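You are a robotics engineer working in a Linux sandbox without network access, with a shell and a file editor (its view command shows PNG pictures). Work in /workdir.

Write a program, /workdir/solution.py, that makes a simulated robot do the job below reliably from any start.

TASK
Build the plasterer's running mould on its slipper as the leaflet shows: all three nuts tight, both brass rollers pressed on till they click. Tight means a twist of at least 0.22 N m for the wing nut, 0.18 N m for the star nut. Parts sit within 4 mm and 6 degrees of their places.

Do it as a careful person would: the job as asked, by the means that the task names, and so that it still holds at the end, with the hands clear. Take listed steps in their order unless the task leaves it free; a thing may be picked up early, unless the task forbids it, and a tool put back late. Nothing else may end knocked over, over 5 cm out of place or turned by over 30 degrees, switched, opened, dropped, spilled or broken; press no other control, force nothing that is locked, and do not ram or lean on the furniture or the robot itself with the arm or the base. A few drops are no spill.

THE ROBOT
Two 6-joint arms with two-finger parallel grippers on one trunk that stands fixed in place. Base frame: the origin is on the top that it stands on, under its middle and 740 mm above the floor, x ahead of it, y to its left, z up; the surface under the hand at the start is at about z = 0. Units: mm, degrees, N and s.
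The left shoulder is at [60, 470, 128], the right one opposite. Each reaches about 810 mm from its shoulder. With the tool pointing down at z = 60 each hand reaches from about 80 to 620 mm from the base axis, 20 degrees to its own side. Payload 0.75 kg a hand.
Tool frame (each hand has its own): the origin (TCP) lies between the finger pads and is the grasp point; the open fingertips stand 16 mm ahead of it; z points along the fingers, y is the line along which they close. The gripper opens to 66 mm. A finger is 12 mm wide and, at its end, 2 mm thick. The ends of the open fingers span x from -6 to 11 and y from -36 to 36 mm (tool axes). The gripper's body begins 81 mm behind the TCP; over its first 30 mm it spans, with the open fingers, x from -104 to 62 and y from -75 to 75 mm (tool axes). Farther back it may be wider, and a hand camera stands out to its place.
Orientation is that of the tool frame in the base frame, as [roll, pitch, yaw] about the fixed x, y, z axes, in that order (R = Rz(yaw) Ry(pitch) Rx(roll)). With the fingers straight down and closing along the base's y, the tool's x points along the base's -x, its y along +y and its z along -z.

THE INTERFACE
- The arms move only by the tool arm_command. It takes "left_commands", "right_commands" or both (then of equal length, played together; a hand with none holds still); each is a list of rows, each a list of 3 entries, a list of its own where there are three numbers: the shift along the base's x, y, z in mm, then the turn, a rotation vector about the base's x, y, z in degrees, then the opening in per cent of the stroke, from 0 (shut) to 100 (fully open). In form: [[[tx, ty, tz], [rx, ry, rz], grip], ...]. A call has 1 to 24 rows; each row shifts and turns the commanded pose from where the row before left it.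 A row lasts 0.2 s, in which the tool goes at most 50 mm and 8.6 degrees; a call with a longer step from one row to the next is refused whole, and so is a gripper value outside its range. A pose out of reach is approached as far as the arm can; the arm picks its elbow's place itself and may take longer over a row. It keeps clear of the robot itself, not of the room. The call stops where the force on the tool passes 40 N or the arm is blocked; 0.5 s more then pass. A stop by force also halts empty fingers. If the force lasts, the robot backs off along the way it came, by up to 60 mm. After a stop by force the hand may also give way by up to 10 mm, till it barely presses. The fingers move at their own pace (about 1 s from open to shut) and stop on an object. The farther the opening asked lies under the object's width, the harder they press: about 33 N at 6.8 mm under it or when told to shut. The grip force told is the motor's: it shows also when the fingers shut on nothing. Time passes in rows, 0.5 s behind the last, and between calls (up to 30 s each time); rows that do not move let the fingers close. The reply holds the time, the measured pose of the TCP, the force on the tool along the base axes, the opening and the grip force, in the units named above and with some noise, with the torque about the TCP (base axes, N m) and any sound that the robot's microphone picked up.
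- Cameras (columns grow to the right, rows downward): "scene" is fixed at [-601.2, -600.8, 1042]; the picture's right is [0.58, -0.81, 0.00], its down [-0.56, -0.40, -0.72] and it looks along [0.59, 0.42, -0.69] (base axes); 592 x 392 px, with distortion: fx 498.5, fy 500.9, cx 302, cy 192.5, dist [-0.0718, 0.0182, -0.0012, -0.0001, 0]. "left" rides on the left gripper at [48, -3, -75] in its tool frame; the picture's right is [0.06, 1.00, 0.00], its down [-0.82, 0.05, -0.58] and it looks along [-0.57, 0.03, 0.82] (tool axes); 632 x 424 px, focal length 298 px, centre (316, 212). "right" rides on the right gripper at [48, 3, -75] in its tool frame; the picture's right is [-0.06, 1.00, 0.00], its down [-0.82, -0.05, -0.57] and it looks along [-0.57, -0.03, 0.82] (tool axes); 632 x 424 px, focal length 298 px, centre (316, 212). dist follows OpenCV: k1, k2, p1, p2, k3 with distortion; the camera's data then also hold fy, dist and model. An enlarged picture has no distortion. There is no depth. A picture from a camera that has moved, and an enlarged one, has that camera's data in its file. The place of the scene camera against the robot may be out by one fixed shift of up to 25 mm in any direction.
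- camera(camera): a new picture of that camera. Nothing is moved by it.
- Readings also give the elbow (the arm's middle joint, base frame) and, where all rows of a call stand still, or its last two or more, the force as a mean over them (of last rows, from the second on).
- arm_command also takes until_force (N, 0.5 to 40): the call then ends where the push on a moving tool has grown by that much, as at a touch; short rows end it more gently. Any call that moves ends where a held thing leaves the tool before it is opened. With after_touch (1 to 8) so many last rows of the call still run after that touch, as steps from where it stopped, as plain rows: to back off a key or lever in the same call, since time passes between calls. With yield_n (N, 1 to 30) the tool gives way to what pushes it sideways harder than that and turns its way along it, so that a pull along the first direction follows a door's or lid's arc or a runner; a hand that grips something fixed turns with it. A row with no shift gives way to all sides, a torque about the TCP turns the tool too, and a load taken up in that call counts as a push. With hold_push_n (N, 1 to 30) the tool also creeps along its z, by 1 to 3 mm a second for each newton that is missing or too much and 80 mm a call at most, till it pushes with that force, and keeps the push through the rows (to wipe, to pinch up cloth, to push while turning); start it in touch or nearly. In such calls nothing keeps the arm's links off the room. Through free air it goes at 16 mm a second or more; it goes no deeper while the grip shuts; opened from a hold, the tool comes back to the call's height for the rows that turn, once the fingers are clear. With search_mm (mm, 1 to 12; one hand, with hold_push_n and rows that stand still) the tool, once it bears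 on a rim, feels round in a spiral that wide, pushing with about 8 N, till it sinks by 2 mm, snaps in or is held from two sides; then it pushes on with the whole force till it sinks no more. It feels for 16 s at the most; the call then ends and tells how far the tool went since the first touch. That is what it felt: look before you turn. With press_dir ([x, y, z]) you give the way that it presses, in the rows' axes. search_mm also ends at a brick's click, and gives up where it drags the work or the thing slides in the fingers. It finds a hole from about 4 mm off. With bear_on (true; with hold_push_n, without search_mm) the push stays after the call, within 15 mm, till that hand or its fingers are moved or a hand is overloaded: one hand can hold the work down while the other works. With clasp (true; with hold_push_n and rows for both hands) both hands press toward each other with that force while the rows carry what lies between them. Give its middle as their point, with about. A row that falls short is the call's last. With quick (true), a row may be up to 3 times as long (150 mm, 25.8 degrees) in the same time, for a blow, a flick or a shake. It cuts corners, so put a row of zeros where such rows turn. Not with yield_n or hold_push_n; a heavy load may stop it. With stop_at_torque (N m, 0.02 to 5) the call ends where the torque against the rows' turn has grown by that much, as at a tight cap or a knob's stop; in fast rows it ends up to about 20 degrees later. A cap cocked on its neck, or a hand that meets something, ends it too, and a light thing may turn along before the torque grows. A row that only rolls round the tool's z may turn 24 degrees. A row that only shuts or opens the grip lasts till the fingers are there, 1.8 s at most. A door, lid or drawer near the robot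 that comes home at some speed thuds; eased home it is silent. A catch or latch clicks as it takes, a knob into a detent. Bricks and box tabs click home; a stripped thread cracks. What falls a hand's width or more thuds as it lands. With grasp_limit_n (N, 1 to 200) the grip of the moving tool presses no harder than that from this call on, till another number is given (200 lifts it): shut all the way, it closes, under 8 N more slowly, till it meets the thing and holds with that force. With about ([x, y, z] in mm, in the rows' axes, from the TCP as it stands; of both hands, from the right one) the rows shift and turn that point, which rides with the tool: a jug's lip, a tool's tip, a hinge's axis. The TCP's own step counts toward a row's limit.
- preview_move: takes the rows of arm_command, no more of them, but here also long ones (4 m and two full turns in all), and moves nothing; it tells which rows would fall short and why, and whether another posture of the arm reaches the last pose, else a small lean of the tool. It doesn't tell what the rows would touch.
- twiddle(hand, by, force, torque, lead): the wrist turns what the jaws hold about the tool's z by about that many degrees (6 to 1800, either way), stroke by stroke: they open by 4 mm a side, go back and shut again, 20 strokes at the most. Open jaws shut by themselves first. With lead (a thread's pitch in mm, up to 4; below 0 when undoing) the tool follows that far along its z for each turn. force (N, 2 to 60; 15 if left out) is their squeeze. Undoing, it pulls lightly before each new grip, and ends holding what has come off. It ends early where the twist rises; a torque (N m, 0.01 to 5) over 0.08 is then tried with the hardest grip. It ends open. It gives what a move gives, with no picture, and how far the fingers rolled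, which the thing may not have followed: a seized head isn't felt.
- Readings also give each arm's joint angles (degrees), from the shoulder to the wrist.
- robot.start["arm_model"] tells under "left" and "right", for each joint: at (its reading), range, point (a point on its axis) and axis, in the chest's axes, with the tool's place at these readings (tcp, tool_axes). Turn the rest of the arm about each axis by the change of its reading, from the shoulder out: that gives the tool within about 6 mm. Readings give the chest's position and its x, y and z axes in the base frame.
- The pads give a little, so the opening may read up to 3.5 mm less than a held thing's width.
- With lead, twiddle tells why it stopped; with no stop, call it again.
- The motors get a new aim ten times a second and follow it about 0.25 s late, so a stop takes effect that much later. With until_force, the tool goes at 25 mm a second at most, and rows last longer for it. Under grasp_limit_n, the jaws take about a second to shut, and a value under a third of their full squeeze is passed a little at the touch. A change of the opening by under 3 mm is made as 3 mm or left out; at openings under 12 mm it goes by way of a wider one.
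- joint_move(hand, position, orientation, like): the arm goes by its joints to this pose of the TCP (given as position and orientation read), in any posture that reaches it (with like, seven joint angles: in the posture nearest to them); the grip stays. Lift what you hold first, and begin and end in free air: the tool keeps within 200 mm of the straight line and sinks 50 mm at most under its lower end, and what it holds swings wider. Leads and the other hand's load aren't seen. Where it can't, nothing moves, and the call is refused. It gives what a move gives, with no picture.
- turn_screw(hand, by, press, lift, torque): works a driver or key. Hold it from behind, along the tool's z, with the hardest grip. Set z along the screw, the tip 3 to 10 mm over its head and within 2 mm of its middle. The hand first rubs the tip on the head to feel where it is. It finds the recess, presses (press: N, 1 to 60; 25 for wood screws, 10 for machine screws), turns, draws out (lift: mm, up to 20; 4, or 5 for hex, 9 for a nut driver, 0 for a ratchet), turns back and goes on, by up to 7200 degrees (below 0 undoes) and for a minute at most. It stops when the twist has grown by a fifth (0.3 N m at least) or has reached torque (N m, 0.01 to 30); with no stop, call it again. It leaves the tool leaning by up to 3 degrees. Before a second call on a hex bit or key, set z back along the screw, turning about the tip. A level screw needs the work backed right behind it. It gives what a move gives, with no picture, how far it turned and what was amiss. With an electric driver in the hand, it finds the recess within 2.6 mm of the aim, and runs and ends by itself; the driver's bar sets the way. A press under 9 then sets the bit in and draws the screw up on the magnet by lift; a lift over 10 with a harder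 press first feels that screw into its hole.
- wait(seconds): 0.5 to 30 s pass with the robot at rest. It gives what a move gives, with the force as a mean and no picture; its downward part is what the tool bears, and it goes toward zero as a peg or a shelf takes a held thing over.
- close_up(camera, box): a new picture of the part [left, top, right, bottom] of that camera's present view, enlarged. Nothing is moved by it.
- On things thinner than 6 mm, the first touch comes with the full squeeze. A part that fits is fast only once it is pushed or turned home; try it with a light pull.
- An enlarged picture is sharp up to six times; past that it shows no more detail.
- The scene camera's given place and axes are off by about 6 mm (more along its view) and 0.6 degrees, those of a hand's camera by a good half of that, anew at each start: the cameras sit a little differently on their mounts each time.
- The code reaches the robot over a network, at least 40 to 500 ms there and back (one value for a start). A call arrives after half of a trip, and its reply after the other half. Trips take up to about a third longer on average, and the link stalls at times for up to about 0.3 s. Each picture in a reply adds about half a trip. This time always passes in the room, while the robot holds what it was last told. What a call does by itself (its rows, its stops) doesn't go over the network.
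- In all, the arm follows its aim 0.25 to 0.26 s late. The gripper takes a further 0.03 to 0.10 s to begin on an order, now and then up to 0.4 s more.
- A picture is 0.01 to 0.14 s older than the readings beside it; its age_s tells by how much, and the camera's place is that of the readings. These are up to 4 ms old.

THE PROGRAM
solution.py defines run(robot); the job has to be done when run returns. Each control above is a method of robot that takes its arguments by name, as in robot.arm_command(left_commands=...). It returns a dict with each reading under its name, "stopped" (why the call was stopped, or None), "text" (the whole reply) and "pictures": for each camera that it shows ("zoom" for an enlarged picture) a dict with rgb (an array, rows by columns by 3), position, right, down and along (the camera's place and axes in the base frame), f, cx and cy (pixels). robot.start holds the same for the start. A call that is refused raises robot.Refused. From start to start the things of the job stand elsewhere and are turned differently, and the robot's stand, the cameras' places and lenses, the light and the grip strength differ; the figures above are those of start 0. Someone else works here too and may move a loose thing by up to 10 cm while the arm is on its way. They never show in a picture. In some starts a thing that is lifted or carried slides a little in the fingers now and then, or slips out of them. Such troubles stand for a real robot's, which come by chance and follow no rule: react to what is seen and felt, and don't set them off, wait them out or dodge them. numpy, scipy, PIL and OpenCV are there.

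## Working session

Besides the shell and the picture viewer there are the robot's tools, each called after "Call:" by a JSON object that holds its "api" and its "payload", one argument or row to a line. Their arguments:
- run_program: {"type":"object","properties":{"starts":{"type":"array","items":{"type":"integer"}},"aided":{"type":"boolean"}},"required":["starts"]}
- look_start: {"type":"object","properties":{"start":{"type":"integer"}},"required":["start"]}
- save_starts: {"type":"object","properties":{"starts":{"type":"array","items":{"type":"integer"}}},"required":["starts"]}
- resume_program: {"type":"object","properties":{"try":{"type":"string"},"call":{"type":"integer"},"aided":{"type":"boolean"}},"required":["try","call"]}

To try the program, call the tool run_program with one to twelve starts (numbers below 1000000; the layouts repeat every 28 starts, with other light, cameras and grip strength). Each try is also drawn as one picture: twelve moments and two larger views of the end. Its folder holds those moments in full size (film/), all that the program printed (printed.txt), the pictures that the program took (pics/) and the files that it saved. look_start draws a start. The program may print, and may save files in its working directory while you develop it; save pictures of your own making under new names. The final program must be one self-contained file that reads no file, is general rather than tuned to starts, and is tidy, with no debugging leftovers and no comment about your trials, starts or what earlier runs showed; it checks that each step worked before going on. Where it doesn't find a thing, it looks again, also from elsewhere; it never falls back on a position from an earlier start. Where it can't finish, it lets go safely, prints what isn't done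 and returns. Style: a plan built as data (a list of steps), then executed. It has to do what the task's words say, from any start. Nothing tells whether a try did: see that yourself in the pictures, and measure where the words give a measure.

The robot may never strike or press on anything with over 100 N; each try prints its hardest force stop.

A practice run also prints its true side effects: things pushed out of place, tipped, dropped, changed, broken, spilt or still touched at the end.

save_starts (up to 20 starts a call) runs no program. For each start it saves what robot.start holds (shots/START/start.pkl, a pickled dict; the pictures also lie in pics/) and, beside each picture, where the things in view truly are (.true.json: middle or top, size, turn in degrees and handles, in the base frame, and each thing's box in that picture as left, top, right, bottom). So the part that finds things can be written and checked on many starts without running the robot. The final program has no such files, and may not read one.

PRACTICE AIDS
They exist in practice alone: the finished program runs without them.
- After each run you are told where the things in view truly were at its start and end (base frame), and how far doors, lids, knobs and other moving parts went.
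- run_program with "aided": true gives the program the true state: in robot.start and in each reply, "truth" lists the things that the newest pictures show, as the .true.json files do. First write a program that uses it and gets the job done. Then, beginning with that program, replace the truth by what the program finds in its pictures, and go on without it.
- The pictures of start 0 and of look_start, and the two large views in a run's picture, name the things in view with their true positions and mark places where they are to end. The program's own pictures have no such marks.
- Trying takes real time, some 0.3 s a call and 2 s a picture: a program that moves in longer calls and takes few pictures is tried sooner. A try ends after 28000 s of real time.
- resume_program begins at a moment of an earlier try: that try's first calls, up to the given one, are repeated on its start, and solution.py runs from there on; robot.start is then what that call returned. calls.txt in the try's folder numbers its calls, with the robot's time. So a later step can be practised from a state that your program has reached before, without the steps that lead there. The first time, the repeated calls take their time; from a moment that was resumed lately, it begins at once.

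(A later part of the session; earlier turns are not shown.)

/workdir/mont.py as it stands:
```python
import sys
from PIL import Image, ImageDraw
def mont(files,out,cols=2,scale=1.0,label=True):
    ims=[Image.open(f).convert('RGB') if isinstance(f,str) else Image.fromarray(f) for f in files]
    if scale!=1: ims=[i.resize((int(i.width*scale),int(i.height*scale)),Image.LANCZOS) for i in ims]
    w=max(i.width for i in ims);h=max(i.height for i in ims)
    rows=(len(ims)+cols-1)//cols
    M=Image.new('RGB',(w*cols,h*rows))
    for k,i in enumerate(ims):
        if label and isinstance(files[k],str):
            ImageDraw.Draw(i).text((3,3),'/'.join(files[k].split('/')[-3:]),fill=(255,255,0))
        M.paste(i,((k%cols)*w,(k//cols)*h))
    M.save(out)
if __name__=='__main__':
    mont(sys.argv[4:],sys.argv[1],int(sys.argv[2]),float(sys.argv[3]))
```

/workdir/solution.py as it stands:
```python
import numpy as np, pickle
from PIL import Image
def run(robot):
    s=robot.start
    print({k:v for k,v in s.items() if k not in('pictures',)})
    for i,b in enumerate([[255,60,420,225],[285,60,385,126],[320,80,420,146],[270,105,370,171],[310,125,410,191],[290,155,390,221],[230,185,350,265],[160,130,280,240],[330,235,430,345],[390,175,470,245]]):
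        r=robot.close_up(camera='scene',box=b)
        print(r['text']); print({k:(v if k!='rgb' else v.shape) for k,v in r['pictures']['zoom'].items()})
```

View /workdir/v/a.png

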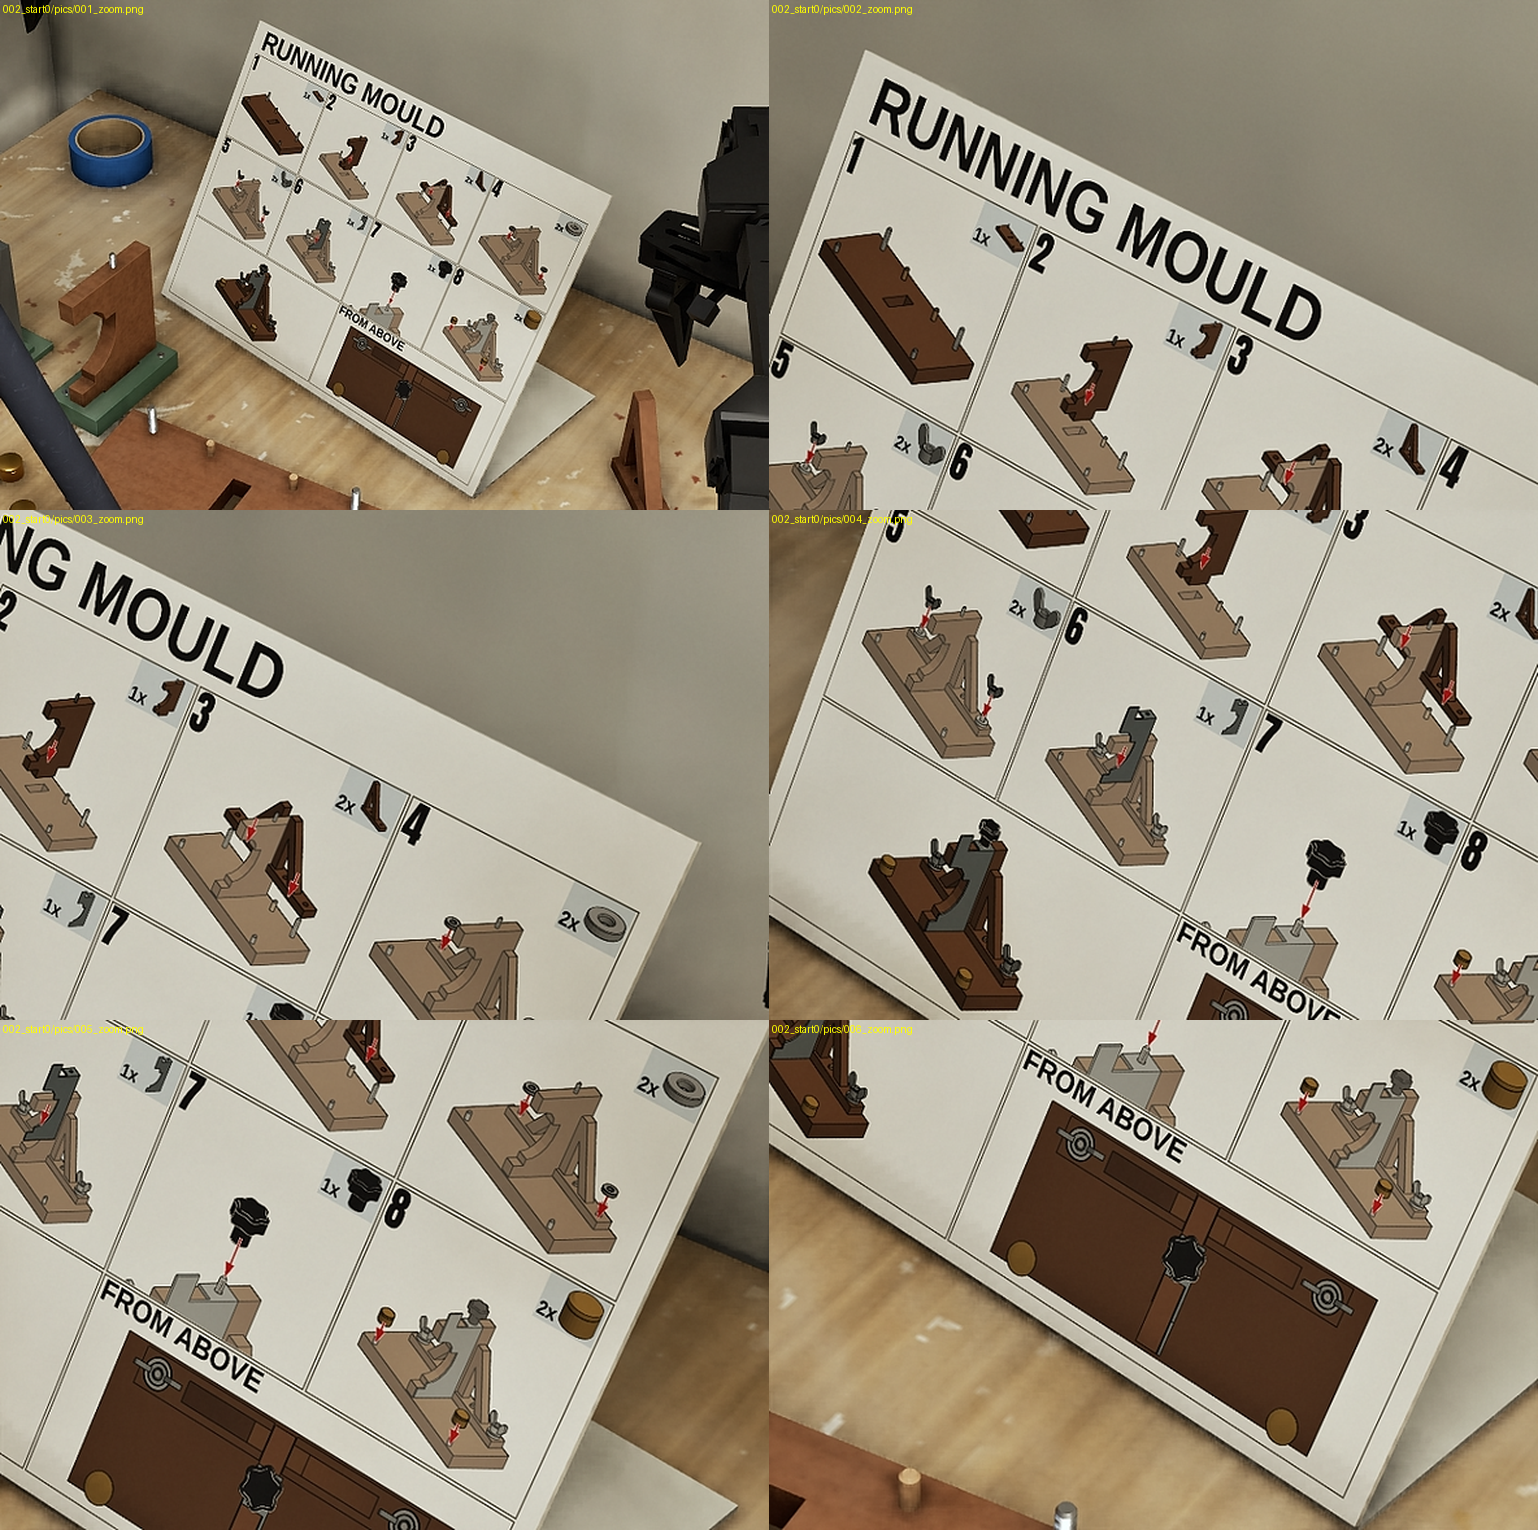

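View /workdir/v/b.png

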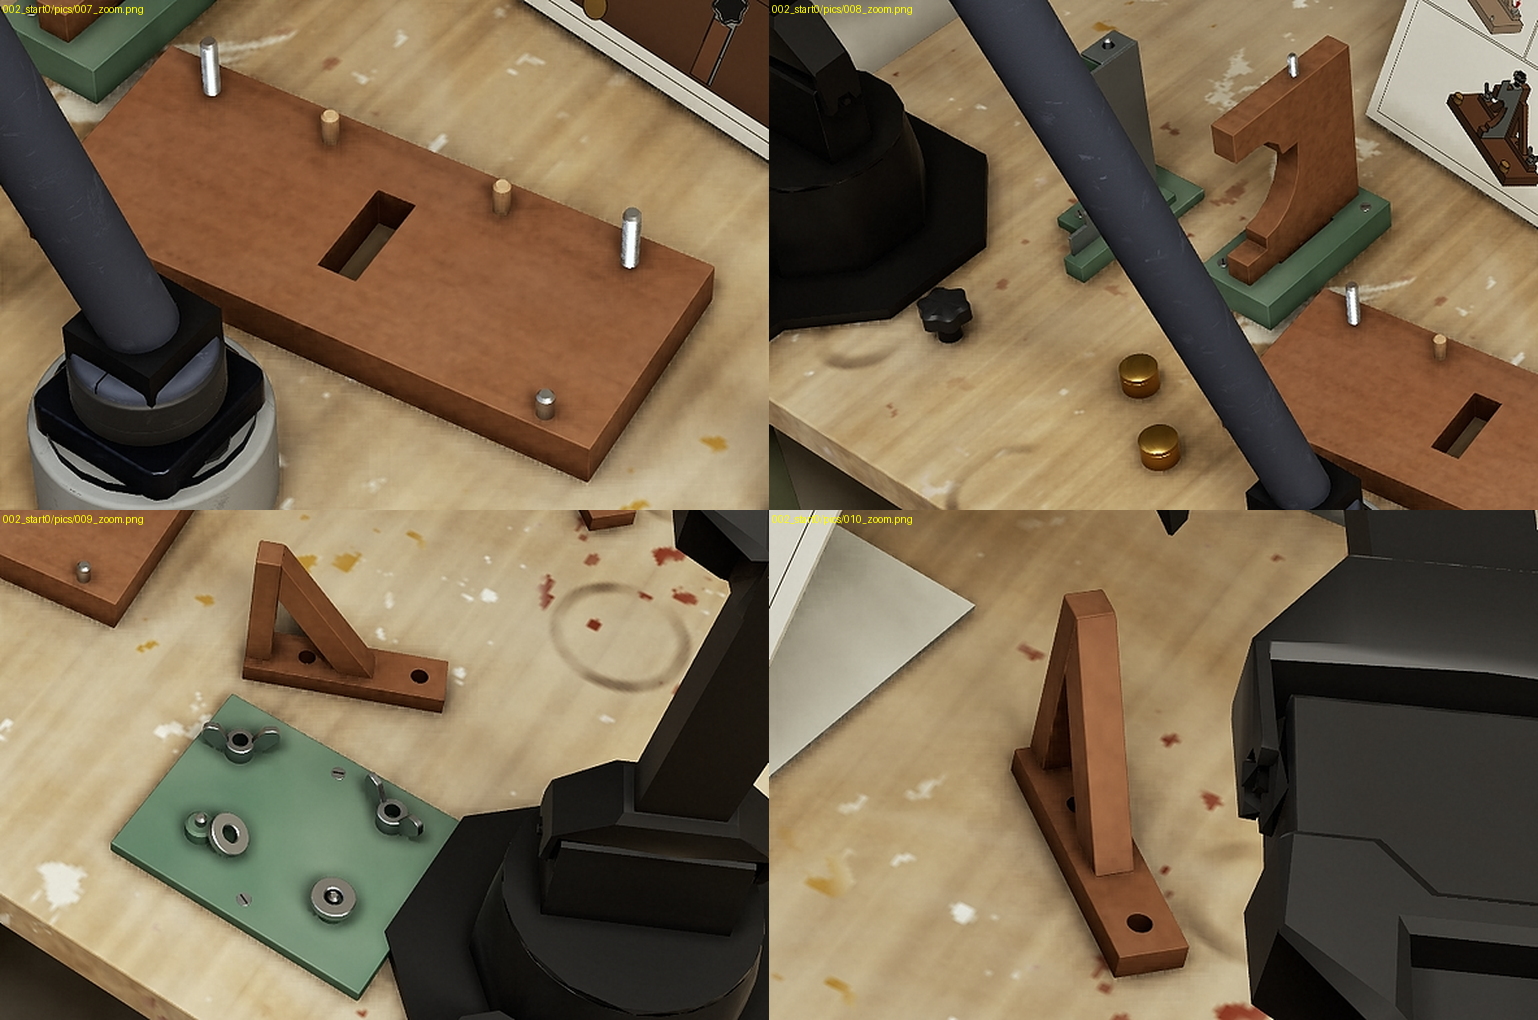

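```bash
cd /workdir; python3 - <<'E'
import json,pickle
for s in range(14):
    T=json.load(open(f'shots/{s}/pics/000_scene.true.json'))['things']
    st=pickle.load(open(f'shots/{s}/start.pkl','rb'))
    p=st['pictures']['scene']
    print(s, p['position'],p['along'],p['f'],p['rgb'].shape, st['left_position'],st['right_position'], st['chest position'], st['chest axes'][0])
    print('   '+'; '.join(f"{t['name'].split()[-1][:6] if 'nut' not in t['name'] else t['name'][:4]} {[int(x) for x in t['centre']]} {int(t['yaw'])}"+(f" T{t['tilt']}" if t['tilt'] else '') for t in T))
E
python3 mont.py v/a.png 3 1 shots/{1,2,3,4,5,6,7,8,9,10,11,12}/pics/000_scene.png
```

```text
0 [-601.2 -600.8 1042. ] [ 0.5893  0.4209 -0.6897] 498.5 (392, 592, 3) [396.1, 469.2, 249.1] [309.5, -349.5, 254.8] [0.1, -0.0, 128.1] [1.0, -0.0004, 0.0]
   slippe [146, 2, 27] -84; stock [215, 195, 83] -90; templa [161, 314, 89] -90; brace [152, -267, 48] -66; washer [15, -275, 16] -93 T32; brace [380, -300, 48] -133; washer [12, -340, 21] -90; wing [68, -249, 20] -59; roller [69, 199, 9] -110; wing [77, -338, 20] -109; roller [32, 148, 9] -111; star [31, 327, 15] -90; roll [510, 450, 18] -90; leafle [418, 27, 133] -98
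1 [-180.    26.9 1110.4] [ 0.2942 -0.031  -0.9552] 462.0 (392, 592, 3) [395.5, 470.6, 202.6] [308.0, -436.6, 319.0] [-0.0, -0.1, 127.9] [1.0, -0.0004, 0.0]
   slippe [178, -1, 27] -110; stock [215, 195, 83] -90; templa [161, 314, 89] -90; brace [200, -229, 48] -96; washer [12, -260, 21] -90; brace [267, -263, 48] -102; washer [32, -313, 11] -97; wing [63, -256, 20] -81; roller [43, 166, 9] -100; wing [80, -323, 20] -96; roller [-36, 197, 9] -73; star [67, 316, 15] -119; roll [510, 450, 18] -90; leafle [458, -152, 133] -78
2 [ -90.8   -1.5 1128. ] [ 0.1475  0.004  -0.989 ] 418.0 (392, 592, 3) [395.6, 469.2, 203.2] [358.2, -379.7, 310.4] [0.1, -0.1, 128.0] [1.0, -0.0004, 0.0]
   slippe [212, -24, 27] -74; stock [215, 195, 83] -90; templa [161, 314, 89] -90; brace [177, -349, 48] -92; washer [23, -282, 11] -101; brace [256, -340, 48] -117; washer [16, -320, 11] -88; wing [81, -267, 20] -61; roller [136, 157, 9] -88; wing [67, -329, 20] -98; roller [-2, 285, 9] -76; star [-5, 228, 15] -63; roll [510, 450, 18] -90; leafle [485, -46, 133] -86
3 [ -72.8  192.6 1131.6] [ 0.2739 -0.2159 -0.9372] 421.7 (392, 592, 3) [395.8, 469.8, 204.0] [395.1, -470.5, 203.0] [0.1, 0.1, 128.1] [1.0, 0.0, 0.0]
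   slippe [159, 7, 27] -101; stock [215, 195, 83] -90; templa [161, 314, 89] -90; brace [172, -272, 48] -102; washer [26, -300, 11] -86; brace [289, -260, 48] -92; washer [28, -340, 16] -88 T32; wing [68, -263, 20] -79; roller [173, 240, 9] -51; wing [65, -340, 20] -94; roller [120, 224, 9] -103; star [37, 264, 15] -55; roll [510, 450, 18] -90; leafle [478, -107, 133] -98
4 [-282.8  -38.4 1093.8] [ 0.3546  0.0034 -0.935 ] 481.9 (392, 592, 3) [395.5, 469.4, 203.5] [395.2, -471.0, 203.1] [0.2, -0.2, 128.0] [1.0, 0.0, 0.0]
   slippe [169, -57, 27] -104; stock [215, 195, 83] -90; templa [161, 314, 89] -90; brace [187, -315, 48] -87; washer [27, -289, 11] -93; brace [296, -346, 48] -89; washer [27, -341, 16] -82 T34; wing [70, -267, 20] -77; roller [115, 202, 9] -93; wing [83, -328, 20] -101; roller [53, 220, 9] -83; star [167, 393, 15] -101; roll [510, 450, 18] -90; leafle [486, -107, 133] -93
5 [ -77.1   79.2 1131.9] [ 0.2234 -0.0287 -0.9743] 415.7 (392, 592, 3) [396.8, 469.2, 282.5] [374.1, -388.0, 288.5] [0.0, 0.1, 128.0] [1.0, -0.0004, 0.0]
   slippe [216, -59, 27] -96; stock [215, 195, 83] -90; templa [161, 314, 89] -90; brace [133, -307, 48] -80; washer [12, -260, 21] -90; brace [201, -327, 48] -106; washer [15, -323, 16] -111 T31; wing [80, -251, 20] -75; roller [101, 123, 9] -91; wing [61, -337, 20] -114; roller [99, 267, 9] -109; star [12, 298, 15] -115; roll [510, 450, 18] -90; leafle [480, -161, 133] -95
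6 [-136.5  252.7 1102.4] [ 0.3141 -0.2792 -0.9074] 394.4 (392, 592, 3) [395.5, 470.7, 203.4] [339.0, -433.4, 318.1] [-0.0, -0.1, 128.0] [1.0, -0.0004, 0.0]
   slippe [197, 2, 27] -79; stock [215, 195, 83] -90; templa [161, 314, 89] -90; brace [150, -311, 48] -72; washer [12, -260, 21] -90; brace [314, -196, 48] -91; washer [12, -340, 21] -90; wing [82, -248, 20] -68; roller [22, 157, 9] -105; wing [58, -325, 20] -118; roller [76, 143, 9] -103; star [68, 345, 15] -108; roll [510, 450, 18] -90
7 [ -75.2  102.1 1132.9] [ 0.2262 -0.0478 -0.9729] 458.0 (392, 592, 3) [396.5, 470.7, 265.1] [323.1, -397.1, 271.3] [0.1, -0.1, 128.0] [1.0, -0.0004, 0.0]
   slippe [156, -38, 27] -85; stock [215, 195, 83] -90; templa [161, 314, 89] -90; brace [150, -349, 48] -53; washer [12, -279, 11] -90; brace [241, -349, 48] -101; washer [12, -340, 21] -90; wing [59, -261, 20] -63; roller [121, 198, 9] -72; wing [72, -341, 20] -101; roller [-13, 189, 9] -90; star [41, 281, 15] -72; roll [510, 450, 18] -90; leafle [449, -73, 133] -105
8 [-192.8   76.5 1123.9] [ 0.3612 -0.086  -0.9285] 416.3 (392, 592, 3) [397.0, 470.8, 295.4] [349.3, -457.3, 301.8] [-0.1, -0.0, 128.1] [1.0, -0.0004, 0.0]
   slippe [198, -28, 27] -81; stock [215, 195, 83] -90; templa [161, 314, 89] -90; brace [144, -257, 48] -64; brace [309, -280, 48] -101; washer [29, -323, 11] -92; wing [59, -254, 20] -76; roller [-18, 130, 9] -59; wing [75, -326, 20] -115; roller [142, 264, 9] -90; star [-37, 208, 15] -92; roll [510, 450, 18] -90
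9 [-148.7   80.2 1126.9] [ 0.2978 -0.0724 -0.9519] 417.1 (392, 592, 3) [397.2, 470.1, 292.1] [325.3, -350.9, 298.0] [-0.1, -0.0, 128.0] [1.0, -0.0004, 0.0]
   slippe [137, -26, 27] -85; stock [215, 195, 83] -90; templa [161, 314, 89] -90; brace [144, -322, 48] -105; washer [47, -266, 11] -88; brace [226, -350, 48] -113; washer [12, -340, 21] -90; wing [82, -261, 20] -85; roller [31, 179, 9] -90; wing [65, -330, 20] -74; roller [127, 255, 9] -113; star [5, 329, 15] -76; roll [510, 450, 18] -90; leafle [475, 11, 133] -85
10 [-329.2 -653.2  714.4] [ 0.4915  0.6147 -0.6169] 450.6 (392, 592, 3) [396.0, 469.0, 237.3] [307.2, -375.4, 242.9] [-0.1, 0.1, 128.2] [1.0, -0.0004, 0.0]
   slippe [216, -32, 27] -75; stock [215, 195, 83] -90; templa [161, 314, 89] -90; brace [164, -344, 48] -78; washer [12, -260, 21] -90; brace [241, -318, 48] -90; washer [12, -318, 11] -88; wing [53, -270, 20] -66; roller [113, 199, 9] -75; wing [76, -333, 20] -102; roller [155, 153, 9] -73; star [113, 250, 15] -78; roll [510, 450, 18] -90; leafle [458, -107, 133] -101
11 [-148.3   70.7 1119.7] [ 0.2798 -0.0421 -0.9591] 476.9 (392, 592, 3) [395.3, 470.8, 203.3] [306.0, -426.0, 314.3] [0.2, -0.1, 127.9] [1.0, -0.0004, 0.0]
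   slippe [198, 6, 27] -100; stock [215, 195, 83] -90; templa [161, 314, 89] -90; brace [155, -284, 48] -102; washer [12, -275, 16] -87 T36; brace [275, -241, 48] -108; washer [27, -326, 11] -84; wing [77, -247, 20] -70; roller [75, 92, 9] -67; wing [64, -331, 20] -97; roller [87, 237, 9] -100; star [27, 252, 15] -119; roll [510, 450, 18] -90; leafle [430, 39, 133] -93
12 [-375.4   13.5 1407.1] [ 3.492e-01  1.000e-04 -9.370e-01] 498.5 (392, 592, 3) [396.4, 470.9, 255.9] [283.2, -383.7, 259.7] [0.0, 0.1, 127.8] [1.0, 0.0, 0.0]
   slippe [199, -59, 27] -81; stock [215, 195, 83] -90; templa [161, 314, 89] -90; brace [186, -294, 48] -76; washer [29, -281, 11] -97; brace [317, -322, 48] -104; washer [12, -340, 21] -90; wing [75, -263, 20] -61; roller [115, 124, 9] -76; wing [62, -334, 20] -96; roller [12, 208, 9] -69; star [51, 312, 15] -105; roll [510, 450, 18] -90; leafle [445, -7, 133] -85
13 [-266.6   51.4 1108.1] [ 0.3872 -0.0708 -0.9193] 453.8 (392, 592, 3) [395.7, 470.3, 203.6] [395.5, -469.3, 203.3] [0.1, 0.2, 128.0] [1.0, 0.0, 0.0]
   slippe [184, -43, 27] -92; stock [215, 195, 83] -90; templa [161, 314, 89] -90; brace [134, -330, 48] -84; washer [12, -260, 21] -90; brace [343, -318, 48] -79; washer [8, -305, 11] -95; wing [51, -260, 20] -89; roller [7, 129, 9] -119; wing [66, -346, 20] -116; roller [-14, 219, 9] -110; star [76, 209, 15] -124; roll [510, 450, 18] -90
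```

View /workdir/v/a.png

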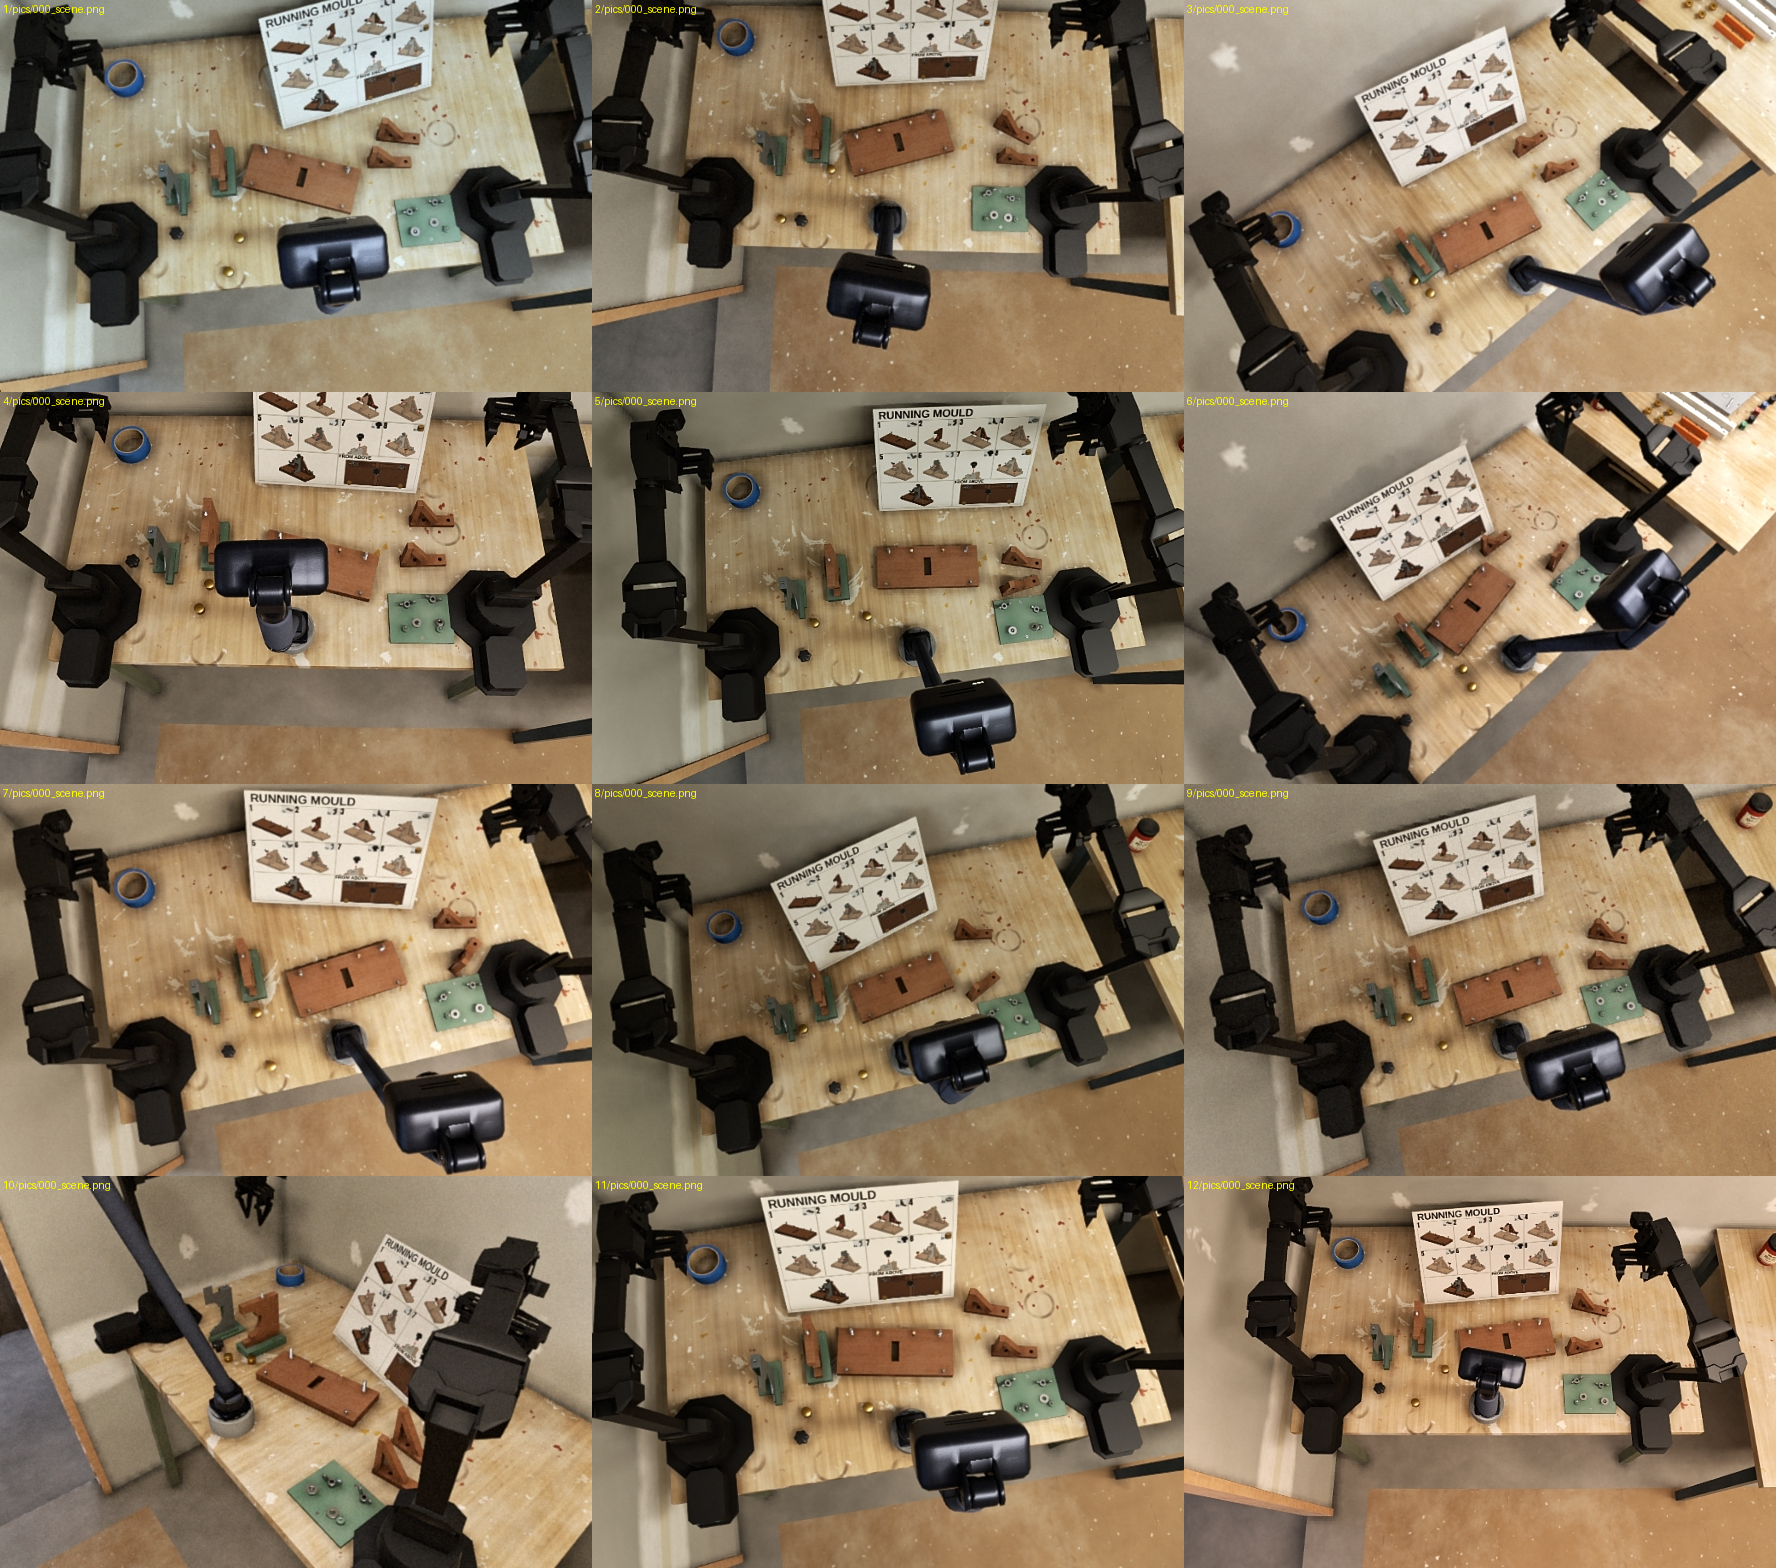

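```bash
cd /workdir; cat > lib0.py <<'E'
import numpy as np, pickle, time
from scipy.spatial.transform import Rotation as Rot
LOG=[]
def down(yaw=0,lean=0,side=0):
    return (Rot.from_euler('z',yaw,degrees=True)*Rot.from_euler('y',lean,degrees=True)*Rot.from_euler('x',side,degrees=True)*Rot.from_euler('y',180,degrees=True)).as_matrix()
class Arm:
    def __init__(s,robot,side):
        s.r=robot;s.side=side;s.last=robot.start
        s.cp=s.p.copy();s.cR=s.R.copy();s.g=100
    @property
    def p(s): return np.array(s.last[s.side+'_position'])
    @property
    def R(s): return Rot.from_euler('xyz',s.last[s.side+'_orientation'],degrees=True).as_matrix()
    def rows(s,rows,**k):
        t=time.time()
        r=s.r.arm_command(**{s.side+'_commands':rows},**k); s.last=r
        LOG.append(('cmd',s.side,rows,k,{a:b for a,b in r.items() if a!='pictures'}))
        return r
    def go(s,p,R=None,g=None,step=35,**k):
        p=np.array(p,float);R=s.cR if R is None else R
        if g is not None:s.g=g
        d=p-s.cp;w=Rot.from_matrix(R@s.cR.T).as_rotvec(degrees=True)
        n=int(max(1,np.ceil(np.linalg.norm(d)/step),np.ceil(np.linalg.norm(w)/8)))
        row=[list(d/n),list(w/n),s.g]
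        m=n
        while m>0:
            r=s.rows([row]*min(m,24),**k);m-=24
        s.cp=p;s.cR=R
        print(s.side,'go',p.round(1),'err',(s.p-p).round(1),Rot.from_matrix(s.R@R.T).as_rotvec(degrees=True).round(1),'F',r[s.side+'_force'],'J',r[s.side+'_joint angles'],r['stopped'],list(r['pictures']),r['time'])
        return r
    def pic(s,box=None):
        r=s.r.camera(camera=s.side) if box is None else s.r.close_up(camera=s.side,box=box)
        LOG.append(('pic',s.side,box,r,{a:b for a,b in s.last.items() if a!='pictures'}))
        return r
def dump():
    pickle.dump(LOG,open('log.pkl','wb'))
E
cat lib0.py > solution.py; cat >> solution.py <<'E'
def run(robot):
    import os; print(os.getcwd(), os.listdir('.'), os.cpu_count())
    L=Arm(robot,'left');R=Arm(robot,'right')
    t=time.time()
    r=L.go([300,400,280]);print(r['text'],time.time()-t)
    r=L.go([230,250,290],down(-90));r=L.pic();print(r['text'],r.keys(),time.time()-t)
    L.go([230,150,290]);L.pic()
    L.go([200,50,290]);L.pic()
    L.go([200,50,290],down(-90,20));L.pic()
    L.go([200,50,290],down(-90,-20));L.pic()
    L.go([200,50,290],down(0));L.pic()
    L.go([300,400,280],down(0))
    R.go([250,-300,200],down(0));R.pic()
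    R.go([150,-300,150],down(0));R.pic()
    R.go([100,-280,150],down(0));R.pic()
    R.go([100,-280,150],down(90));R.pic()
    R.go([150,-150,150],down(90));R.pic()
    R.go([150,-50,150],down(90));R.pic()
    R.go([150,50,150],down(90));R.pic()
    print(robot.preview_move(right_commands=[[[0,100,-80],[0,0,0],100]])['text'])
    print(time.time()-t)
    dump()
E
```

```text
(no output)
```

Call:
{"api": "run_program", "payload": {
  "starts": [2],
  "aided": true
}}

```text
start 2: the program ran to its end; ended at 27 s after 29 calls; force stops 0; side effects: none; picture: runs/003_start2/film.png
truly, at the start (base frame, mm): mould slipper middle [212.0, -24.0, 27.0], turned -74.0 degrees; mould stock middle [215.0, 195.0, 83.0], turned -90.0 degrees; zinc template middle [161.0, 314.0, 89.0], turned -90.0 degrees; mould brace middle [177.0, -349.0, 48.0], turned -92.0 degrees; thick washer middle [23.0, -282.0, 11.0], turned -101.0 degrees; mould brace middle [256.0, -340.0, 48.0], turned -117.0 degrees; thick washer middle [16.0, -320.0, 11.0], turned -88.0 degrees; wing nut middle [81.0, -267.0, 20.0], turned -61.0 degrees; guide roller middle [136.0, 157.0, 9.0], turned -88.0 degrees; wing nut middle [67.0, -329.0, 20.0], turned -98.0 degrees; guide roller middle [-2.0, 285.0, 9.0], turned -76.0 degrees; star nut middle [-5.0, 228.0, 15.0], turned -63.0 degrees; masking tape roll middle [510.0, 450.0, 18.0], turned -90.0 degrees; leaflet middle [485.0, -46.0, 133.0], turned -86.0 degrees
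truly, at the end (base frame, mm): mould slipper middle [212.0, -24.0, 27.0], turned -74.0 degrees; mould stock middle [215.0, 195.0, 83.0], turned -90.0 degrees; zinc template middle [161.0, 314.0, 89.0], turned -90.0 degrees; mould brace middle [177.0, -349.0, 48.0], turned -92.0 degrees; thick washer middle [23.0, -282.0, 11.0], turned -101.0 degrees; mould brace middle [256.0, -340.0, 48.0], turned -117.0 degrees; thick washer middle [16.0, -320.0, 11.0], turned -88.0 degrees; wing nut middle [81.0, -267.0, 20.0], turned -61.0 degrees; guide roller middle [136.0, 157.0, 9.0], turned -88.0 degrees; wing nut middle [67.0, -329.0, 20.0], turned -98.0 degrees; guide roller middle [-2.0, 285.0, 9.0], turned -76.0 degrees; star nut middle [-5.0, 228.0, 15.0], turned -63.0 degrees; leaflet middle [485.0, -46.0, 133.0], turned -86.0 degrees; masking tape roll middle [510.0, 450.0, 18.0], turned -90.0 degrees
rn about the tool's z of: [190.0, -160.0]
chest position: [0.1, -0.1, 128.0]
chest axes: [[1.0, 0.0, 0.0], [0.0, 1.0, 0.0], [0.0, 0.0, 1.0]] 1.7474675178527832
left go [230. 250. 290.] err [1.3 2.8 0.1] [-0.4  0.7  0.6] F [-0.3, 2.0, -2.9] J [51.2, -14.5, 0.0, 93.7, 0.8, 101.0, -38.1] None [] 4.5
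taken dict_keys(['stopped', 'text', 'taken', 'truth', 'pictures']) 5.944355487823486
left go [230. 150. 290.] err [1.1 3.  0.6] [-0.1  0.8 -0. ] F [-1.8, 3.7, -3.0] J [61.3, 1.7, 0.0, 76.0, 0.7, 102.7, -28.7] None [] 5.8
left go [200.  50. 290.] err [-0.5  2.9 -2.7] [ 0.1  0.6 -0.1] F [-0.7, 5.0, -3.3] J [71.3, 19.7, 0.0, 51.5, 0.6, 109.2, -18.7] None [] 7.1
left go [200.  50. 290.] err [ 2.2 -2.4 -3.4] [-11.    0.   -0.1] F [-1.6, 8.6, -7.1] J [72.6, 30.8, 0.0, 33.9, -3.3, 124.0, -19.2] None [] 8.1
left go [200.  50. 290.] err [ 1.6 -1.6 -7. ] [-8.9  0.3 -0.1] F [2.2, -4.2, 2.0] J [66.3, -0.6, 0.0, 85.0, 12.3, 69.3, -25.5] None [] 9.9
left go [200.  50. 290.] err [-0.3  1.1 -2.1] [  1.  -10.4  -0.8] F [-1.8, 5.6, -3.3] J [76.2, 17.7, 0.0, 55.1, -10.6, 105.3, 72.4] None [] 12.9
left go [300. 400. 280.] err [3.3 0.1 2.9] [ 0.6 -9.7  0.1] F [1.7, -0.5, 2.1] J [19.0, -25.1, 0.0, 104.6, -3.7, 91.6, 18.5] None [] 15.8
right go [ 250. -300.  200.] err [-0.7 -2.2  0.2] [-0.4  0.2  0. ] F [1.5, 1.8, 1.1] J [41.6, -19.5, 0.0, 115.4, -0.1, 84.6, 41.6] None [] 17.4
right go [ 150. -300.  150.] err [ 0.9 -1.5  2.2] [-0.3 -0.2 -0. ] F [0.9, 1.9, 1.4] J [61.9, -30.5, 0.0, 133.0, -0.3, 77.7, 62.0] None [] 18.8
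right go [ 100. -280.  150.] err [ 7.5 -5.7  1.9] [-0.2 -0.4 -0. ] F [0.2, -0.2, 1.1] J [76.1, -30.8, 0.0, 133.2, -0.4, 77.6, 76.1] None [] 19.9
right go [ 100. -280.  150.] err [ 7.  -4.5  1.6] [ 0.3  0.2 -0.1] F [-0.9, 0.7, 0.6] J [75.6, -30.8, 0.0, 133.2, 0.2, 77.3, -14.5] None [] 23.0
right go [ 150. -150.  150.] err [ 5.6 -7.  -1.9] [-0.1  0.3 -0. ] F [-0.7, -2.4, -1.8] J [72.8, -3.7, 0.0, 109.8, 0.3, 74.2, -17.2] None [] 24.4
right go [150. -50. 150.] err [ 5.6 -9.6 -1.6] [-0.1  0.3 -0.1] F [-0.7, -4.3, -1.3] J [76.7, 13.5, 0.0, 87.6, 0.3, 79.2, -13.2] None [] 25.7
right go [150.  50. 150.] err [   6.  -108.3   -1.2] [-0.1  0.3 -0.1] F [-0.2, -4.6, -0.8] J [76.7, 13.7, 0.0, 87.3, 0.3, 79.3, -13.2] None [] 26.6
right hand would fall short: row 1 (row 1: the arm would meet the robot's body; short by 128.0 mm and 0.0 degrees; no clear posture reaches the last pose from here; it does with the tool turned by [0.0, 15.0, 0.0] degrees about the base axes)
42.02803659439087
```

```bash
cd /workdir; head -c 3500 runs/003_start2/printed.txt; ls runs/003_start2 runs/003_start2/pics; python3 mont.py v/a.png 3 1 runs/003_start2/pics/0{01,02,03,04,05,06,07,08,09,10,11,12}_*.png
```

```text
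/workdir/runs/003_start2 ['.link', 'solution.py', 'printed.txt', 'pics'] 2
left go [300. 400. 280.] err [ 2.   2.1 -2.2] [ 0.4  0.5 -0.1] F [0.1, -0.3, -2.1] J [15.8, -18.8, 0.0, 99.9, -0.1, 100.3, 15.6] None [] 1.6
time: 1.6
left_position: [302.0, 402.1, 277.8]
left_orientation: [179.5, -1.3, 179.9]
left_force: [0.1, -0.3, -2.1]
left_torque: [-0.03, -0.08, -0.02]
left_opening: 66.1
left_finger_force: 0.0
left_joint angles: [15.8, -18.8, 0.0, 99.9, -0.1, 100.3, 15.6]
left_elbow: [21.0, 480.9, 431.0]
right_position: [358.5, -380.0, 310.5]
right_orientation: [-179.5, -0.7, 180.0]
right_force: [-0.3, -0.6, 0.5]
right_torque: [0.03, 0.04, 0.01]
right_opening: 66.1
right_finger_force: 0.1
right_joint angles: [16.9, -6.6, 0.0, 81.7, -0.2, 105.7, 16.8]
right_elbow: [84.0, -463.1, 432.9]
left joints allow a turn about the tool's z of: [190.0, -160.0]
chest position: [0.1, -0.1, 128.0]
chest axes: [[1.0, 0.0, 0.0], [0.0, 1.0, 0.0], [0.0, 0.0, 1.0]] 1.7474675178527832
left go [230. 250. 290.] err [1.3 2.8 0.1] [-0.4  0.7  0.6] F [-0.3, 2.0, -2.9] J [51.2, -14.5, 0.0, 93.7, 0.8, 101.0, -38.1] None [] 4.5
taken dict_keys(['stopped', 'text', 'taken', 'truth', 'pictures']) 5.944355487823486
left go [230. 150. 290.] err [1.1 3.  0.6] [-0.1  0.8 -0. ] F [-1.8, 3.7, -3.0] J [61.3, 1.7, 0.0, 76.0, 0.7, 102.7, -28.7] None [] 5.8
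left go [200.  50. 290.] err [-0.5  2.9 -2.7] [ 0.1  0.6 -0.1] F [-0.7, 5.0, -3.3] J [71.3, 19.7, 0.0, 51.5, 0.6, 109.2, -18.7] None [] 7.1
left go [200.  50. 290.] err [ 2.2 -2.4 -3.4] [-11.    0.   -0.1] F [-1.6, 8.6, -7.1] J [72.6, 30.8, 0.0, 33.9, -3.3, 124.0, -19.2] None [] 8.1
left go [200.  50. 290.] err [ 1.6 -1.6 -7. ] [-8.9  0.3 -0.1] F [2.2, -4.2, 2.0] J [66.3, -0.6, 0.0, 85.0, 12.3, 69.3, -25.5] None [] 9.9
left go [200.  50. 290.] err [-0.3  1.1 -2.1] [  1.  -10.4  -0.8] F [-1.8, 5.6, -3.3] J [76.2, 17.7, 0.0, 55.1, -10.6, 105.3, 72.4] None [] 12.9
left go [300. 400. 280.] err [3.3 0.1 2.9] [ 0.6 -9.7  0.1] F [1.7, -0.5, 2.1] J [19.0, -25.1, 0.0, 104.6, -3.7, 91.6, 18.5] None [] 15.8
right go [ 250. -300.  200.] err [-0.7 -2.2  0.2] [-0.4  0.2  0. ] F [1.5, 1.8, 1.1] J [41.6, -19.5, 0.0, 115.4, -0.1, 84.6, 41.6] None [] 17.4
right go [ 150. -300.  150.] err [ 0.9 -1.5  2.2] [-0.3 -0.2 -0. ] F [0.9, 1.9, 1.4] J [61.9, -30.5, 0.0, 133.0, -0.3, 77.7, 62.0] None [] 18.8
right go [ 100. -280.  150.] err [ 7.5 -5.7  1.9] [-0.2 -0.4 -0. ] F [0.2, -0.2, 1.1] J [76.1, -30.8, 0.0, 133.2, -0.4, 77.6, 76.1] None [] 19.9
right go [ 100. -280.  150.] err [ 7.  -4.5  1.6] [ 0.3  0.2 -0.1] F [-0.9, 0.7, 0.6] J [75.6, -30.8, 0.0, 133.2, 0.2, 77.3, -14.5] None [] 23.0
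right go [ 150. -150.  150.] err [ 5.6 -7.  -1.9] [-0.1  0.3 -0. ] F [-0.7, -2.4, -1.8] J [72.8, -3.7, 0.0, 109.8, 0.3, 74.2, -17.2] None [] 24.4
right go [150. -50. 150.] err [ 5.6 -9.6 -1.6] [-0.1  0.3 -0.1] F [-0.7, -4.3, -1.3] J [76.7, 13.5, 0.0, 87.6, 0.3, 79.2, -13.2] None [] 25.7
right go [150.  50. 150.] err [   6.  -108.3   -1.2] [-0.1  0.3 -0.1] F [-0.2, -4.6, -0.8] J [76.7, 13.7, 0.0, 87.3, 0.3, 79.3, -13.2] None [] 26.6
right hand would fall short: row 1 (row 1: the arm would meet the robot's body; short by 128.0 mm and 0.0 degrees; no clear posture reaches the last pose from here; it does with the tool turned by [0.0, 15.0, 0.0] degrees about the base axes)
42.02803659439087
runs/003_start2:
calls.txt
film
film.png
log.pkl
pics
printed.txt
solution.py

runs/003_start2/pics:
000_left.json
000_left.png
000_right.json
000_right.png
000_scene.json
000_scene.png
003_left.json
003_left.png
006_left.json
006_left.png
008_left.json
008_left.png
010_left.json
010_left.png
012_left.json
012_left.png
015_left.json
015_left.png
018_right.json
018_right.png
021_right.json
021_right.png
023_right.json
023_right.png
025_right.json
025_right.png
028_right.json
028_right.png
030_right.json
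030_right.png
032_right.json
032_right.pngTraceback (most recent call last):
  File "/workdir/mont.py", line 15, in <module>
    mont(sys.argv[4:],sys.argv[1],int(sys.argv[2]),float(sys.argv[3]))
    ~~~~^^^^^^^^^^^^^^^^^^^^^^^^^^^^^^^^^^^^^^^^^^^^^^^^^^^^^^^^^^^^^^
  File "/workdir/mont.py", line 4, in mont
    ims=[Image.open(f).convert('RGB') if isinstance(f,str) else Image.fromarray(f) for f in files]
         ~~~~~~~~~~^^^
    fp = builtins.open(filename, "rb")
FileNotFoundError: [Errno 2] No such file or directory: 'runs/003_start2/pics/001_*.png'
```

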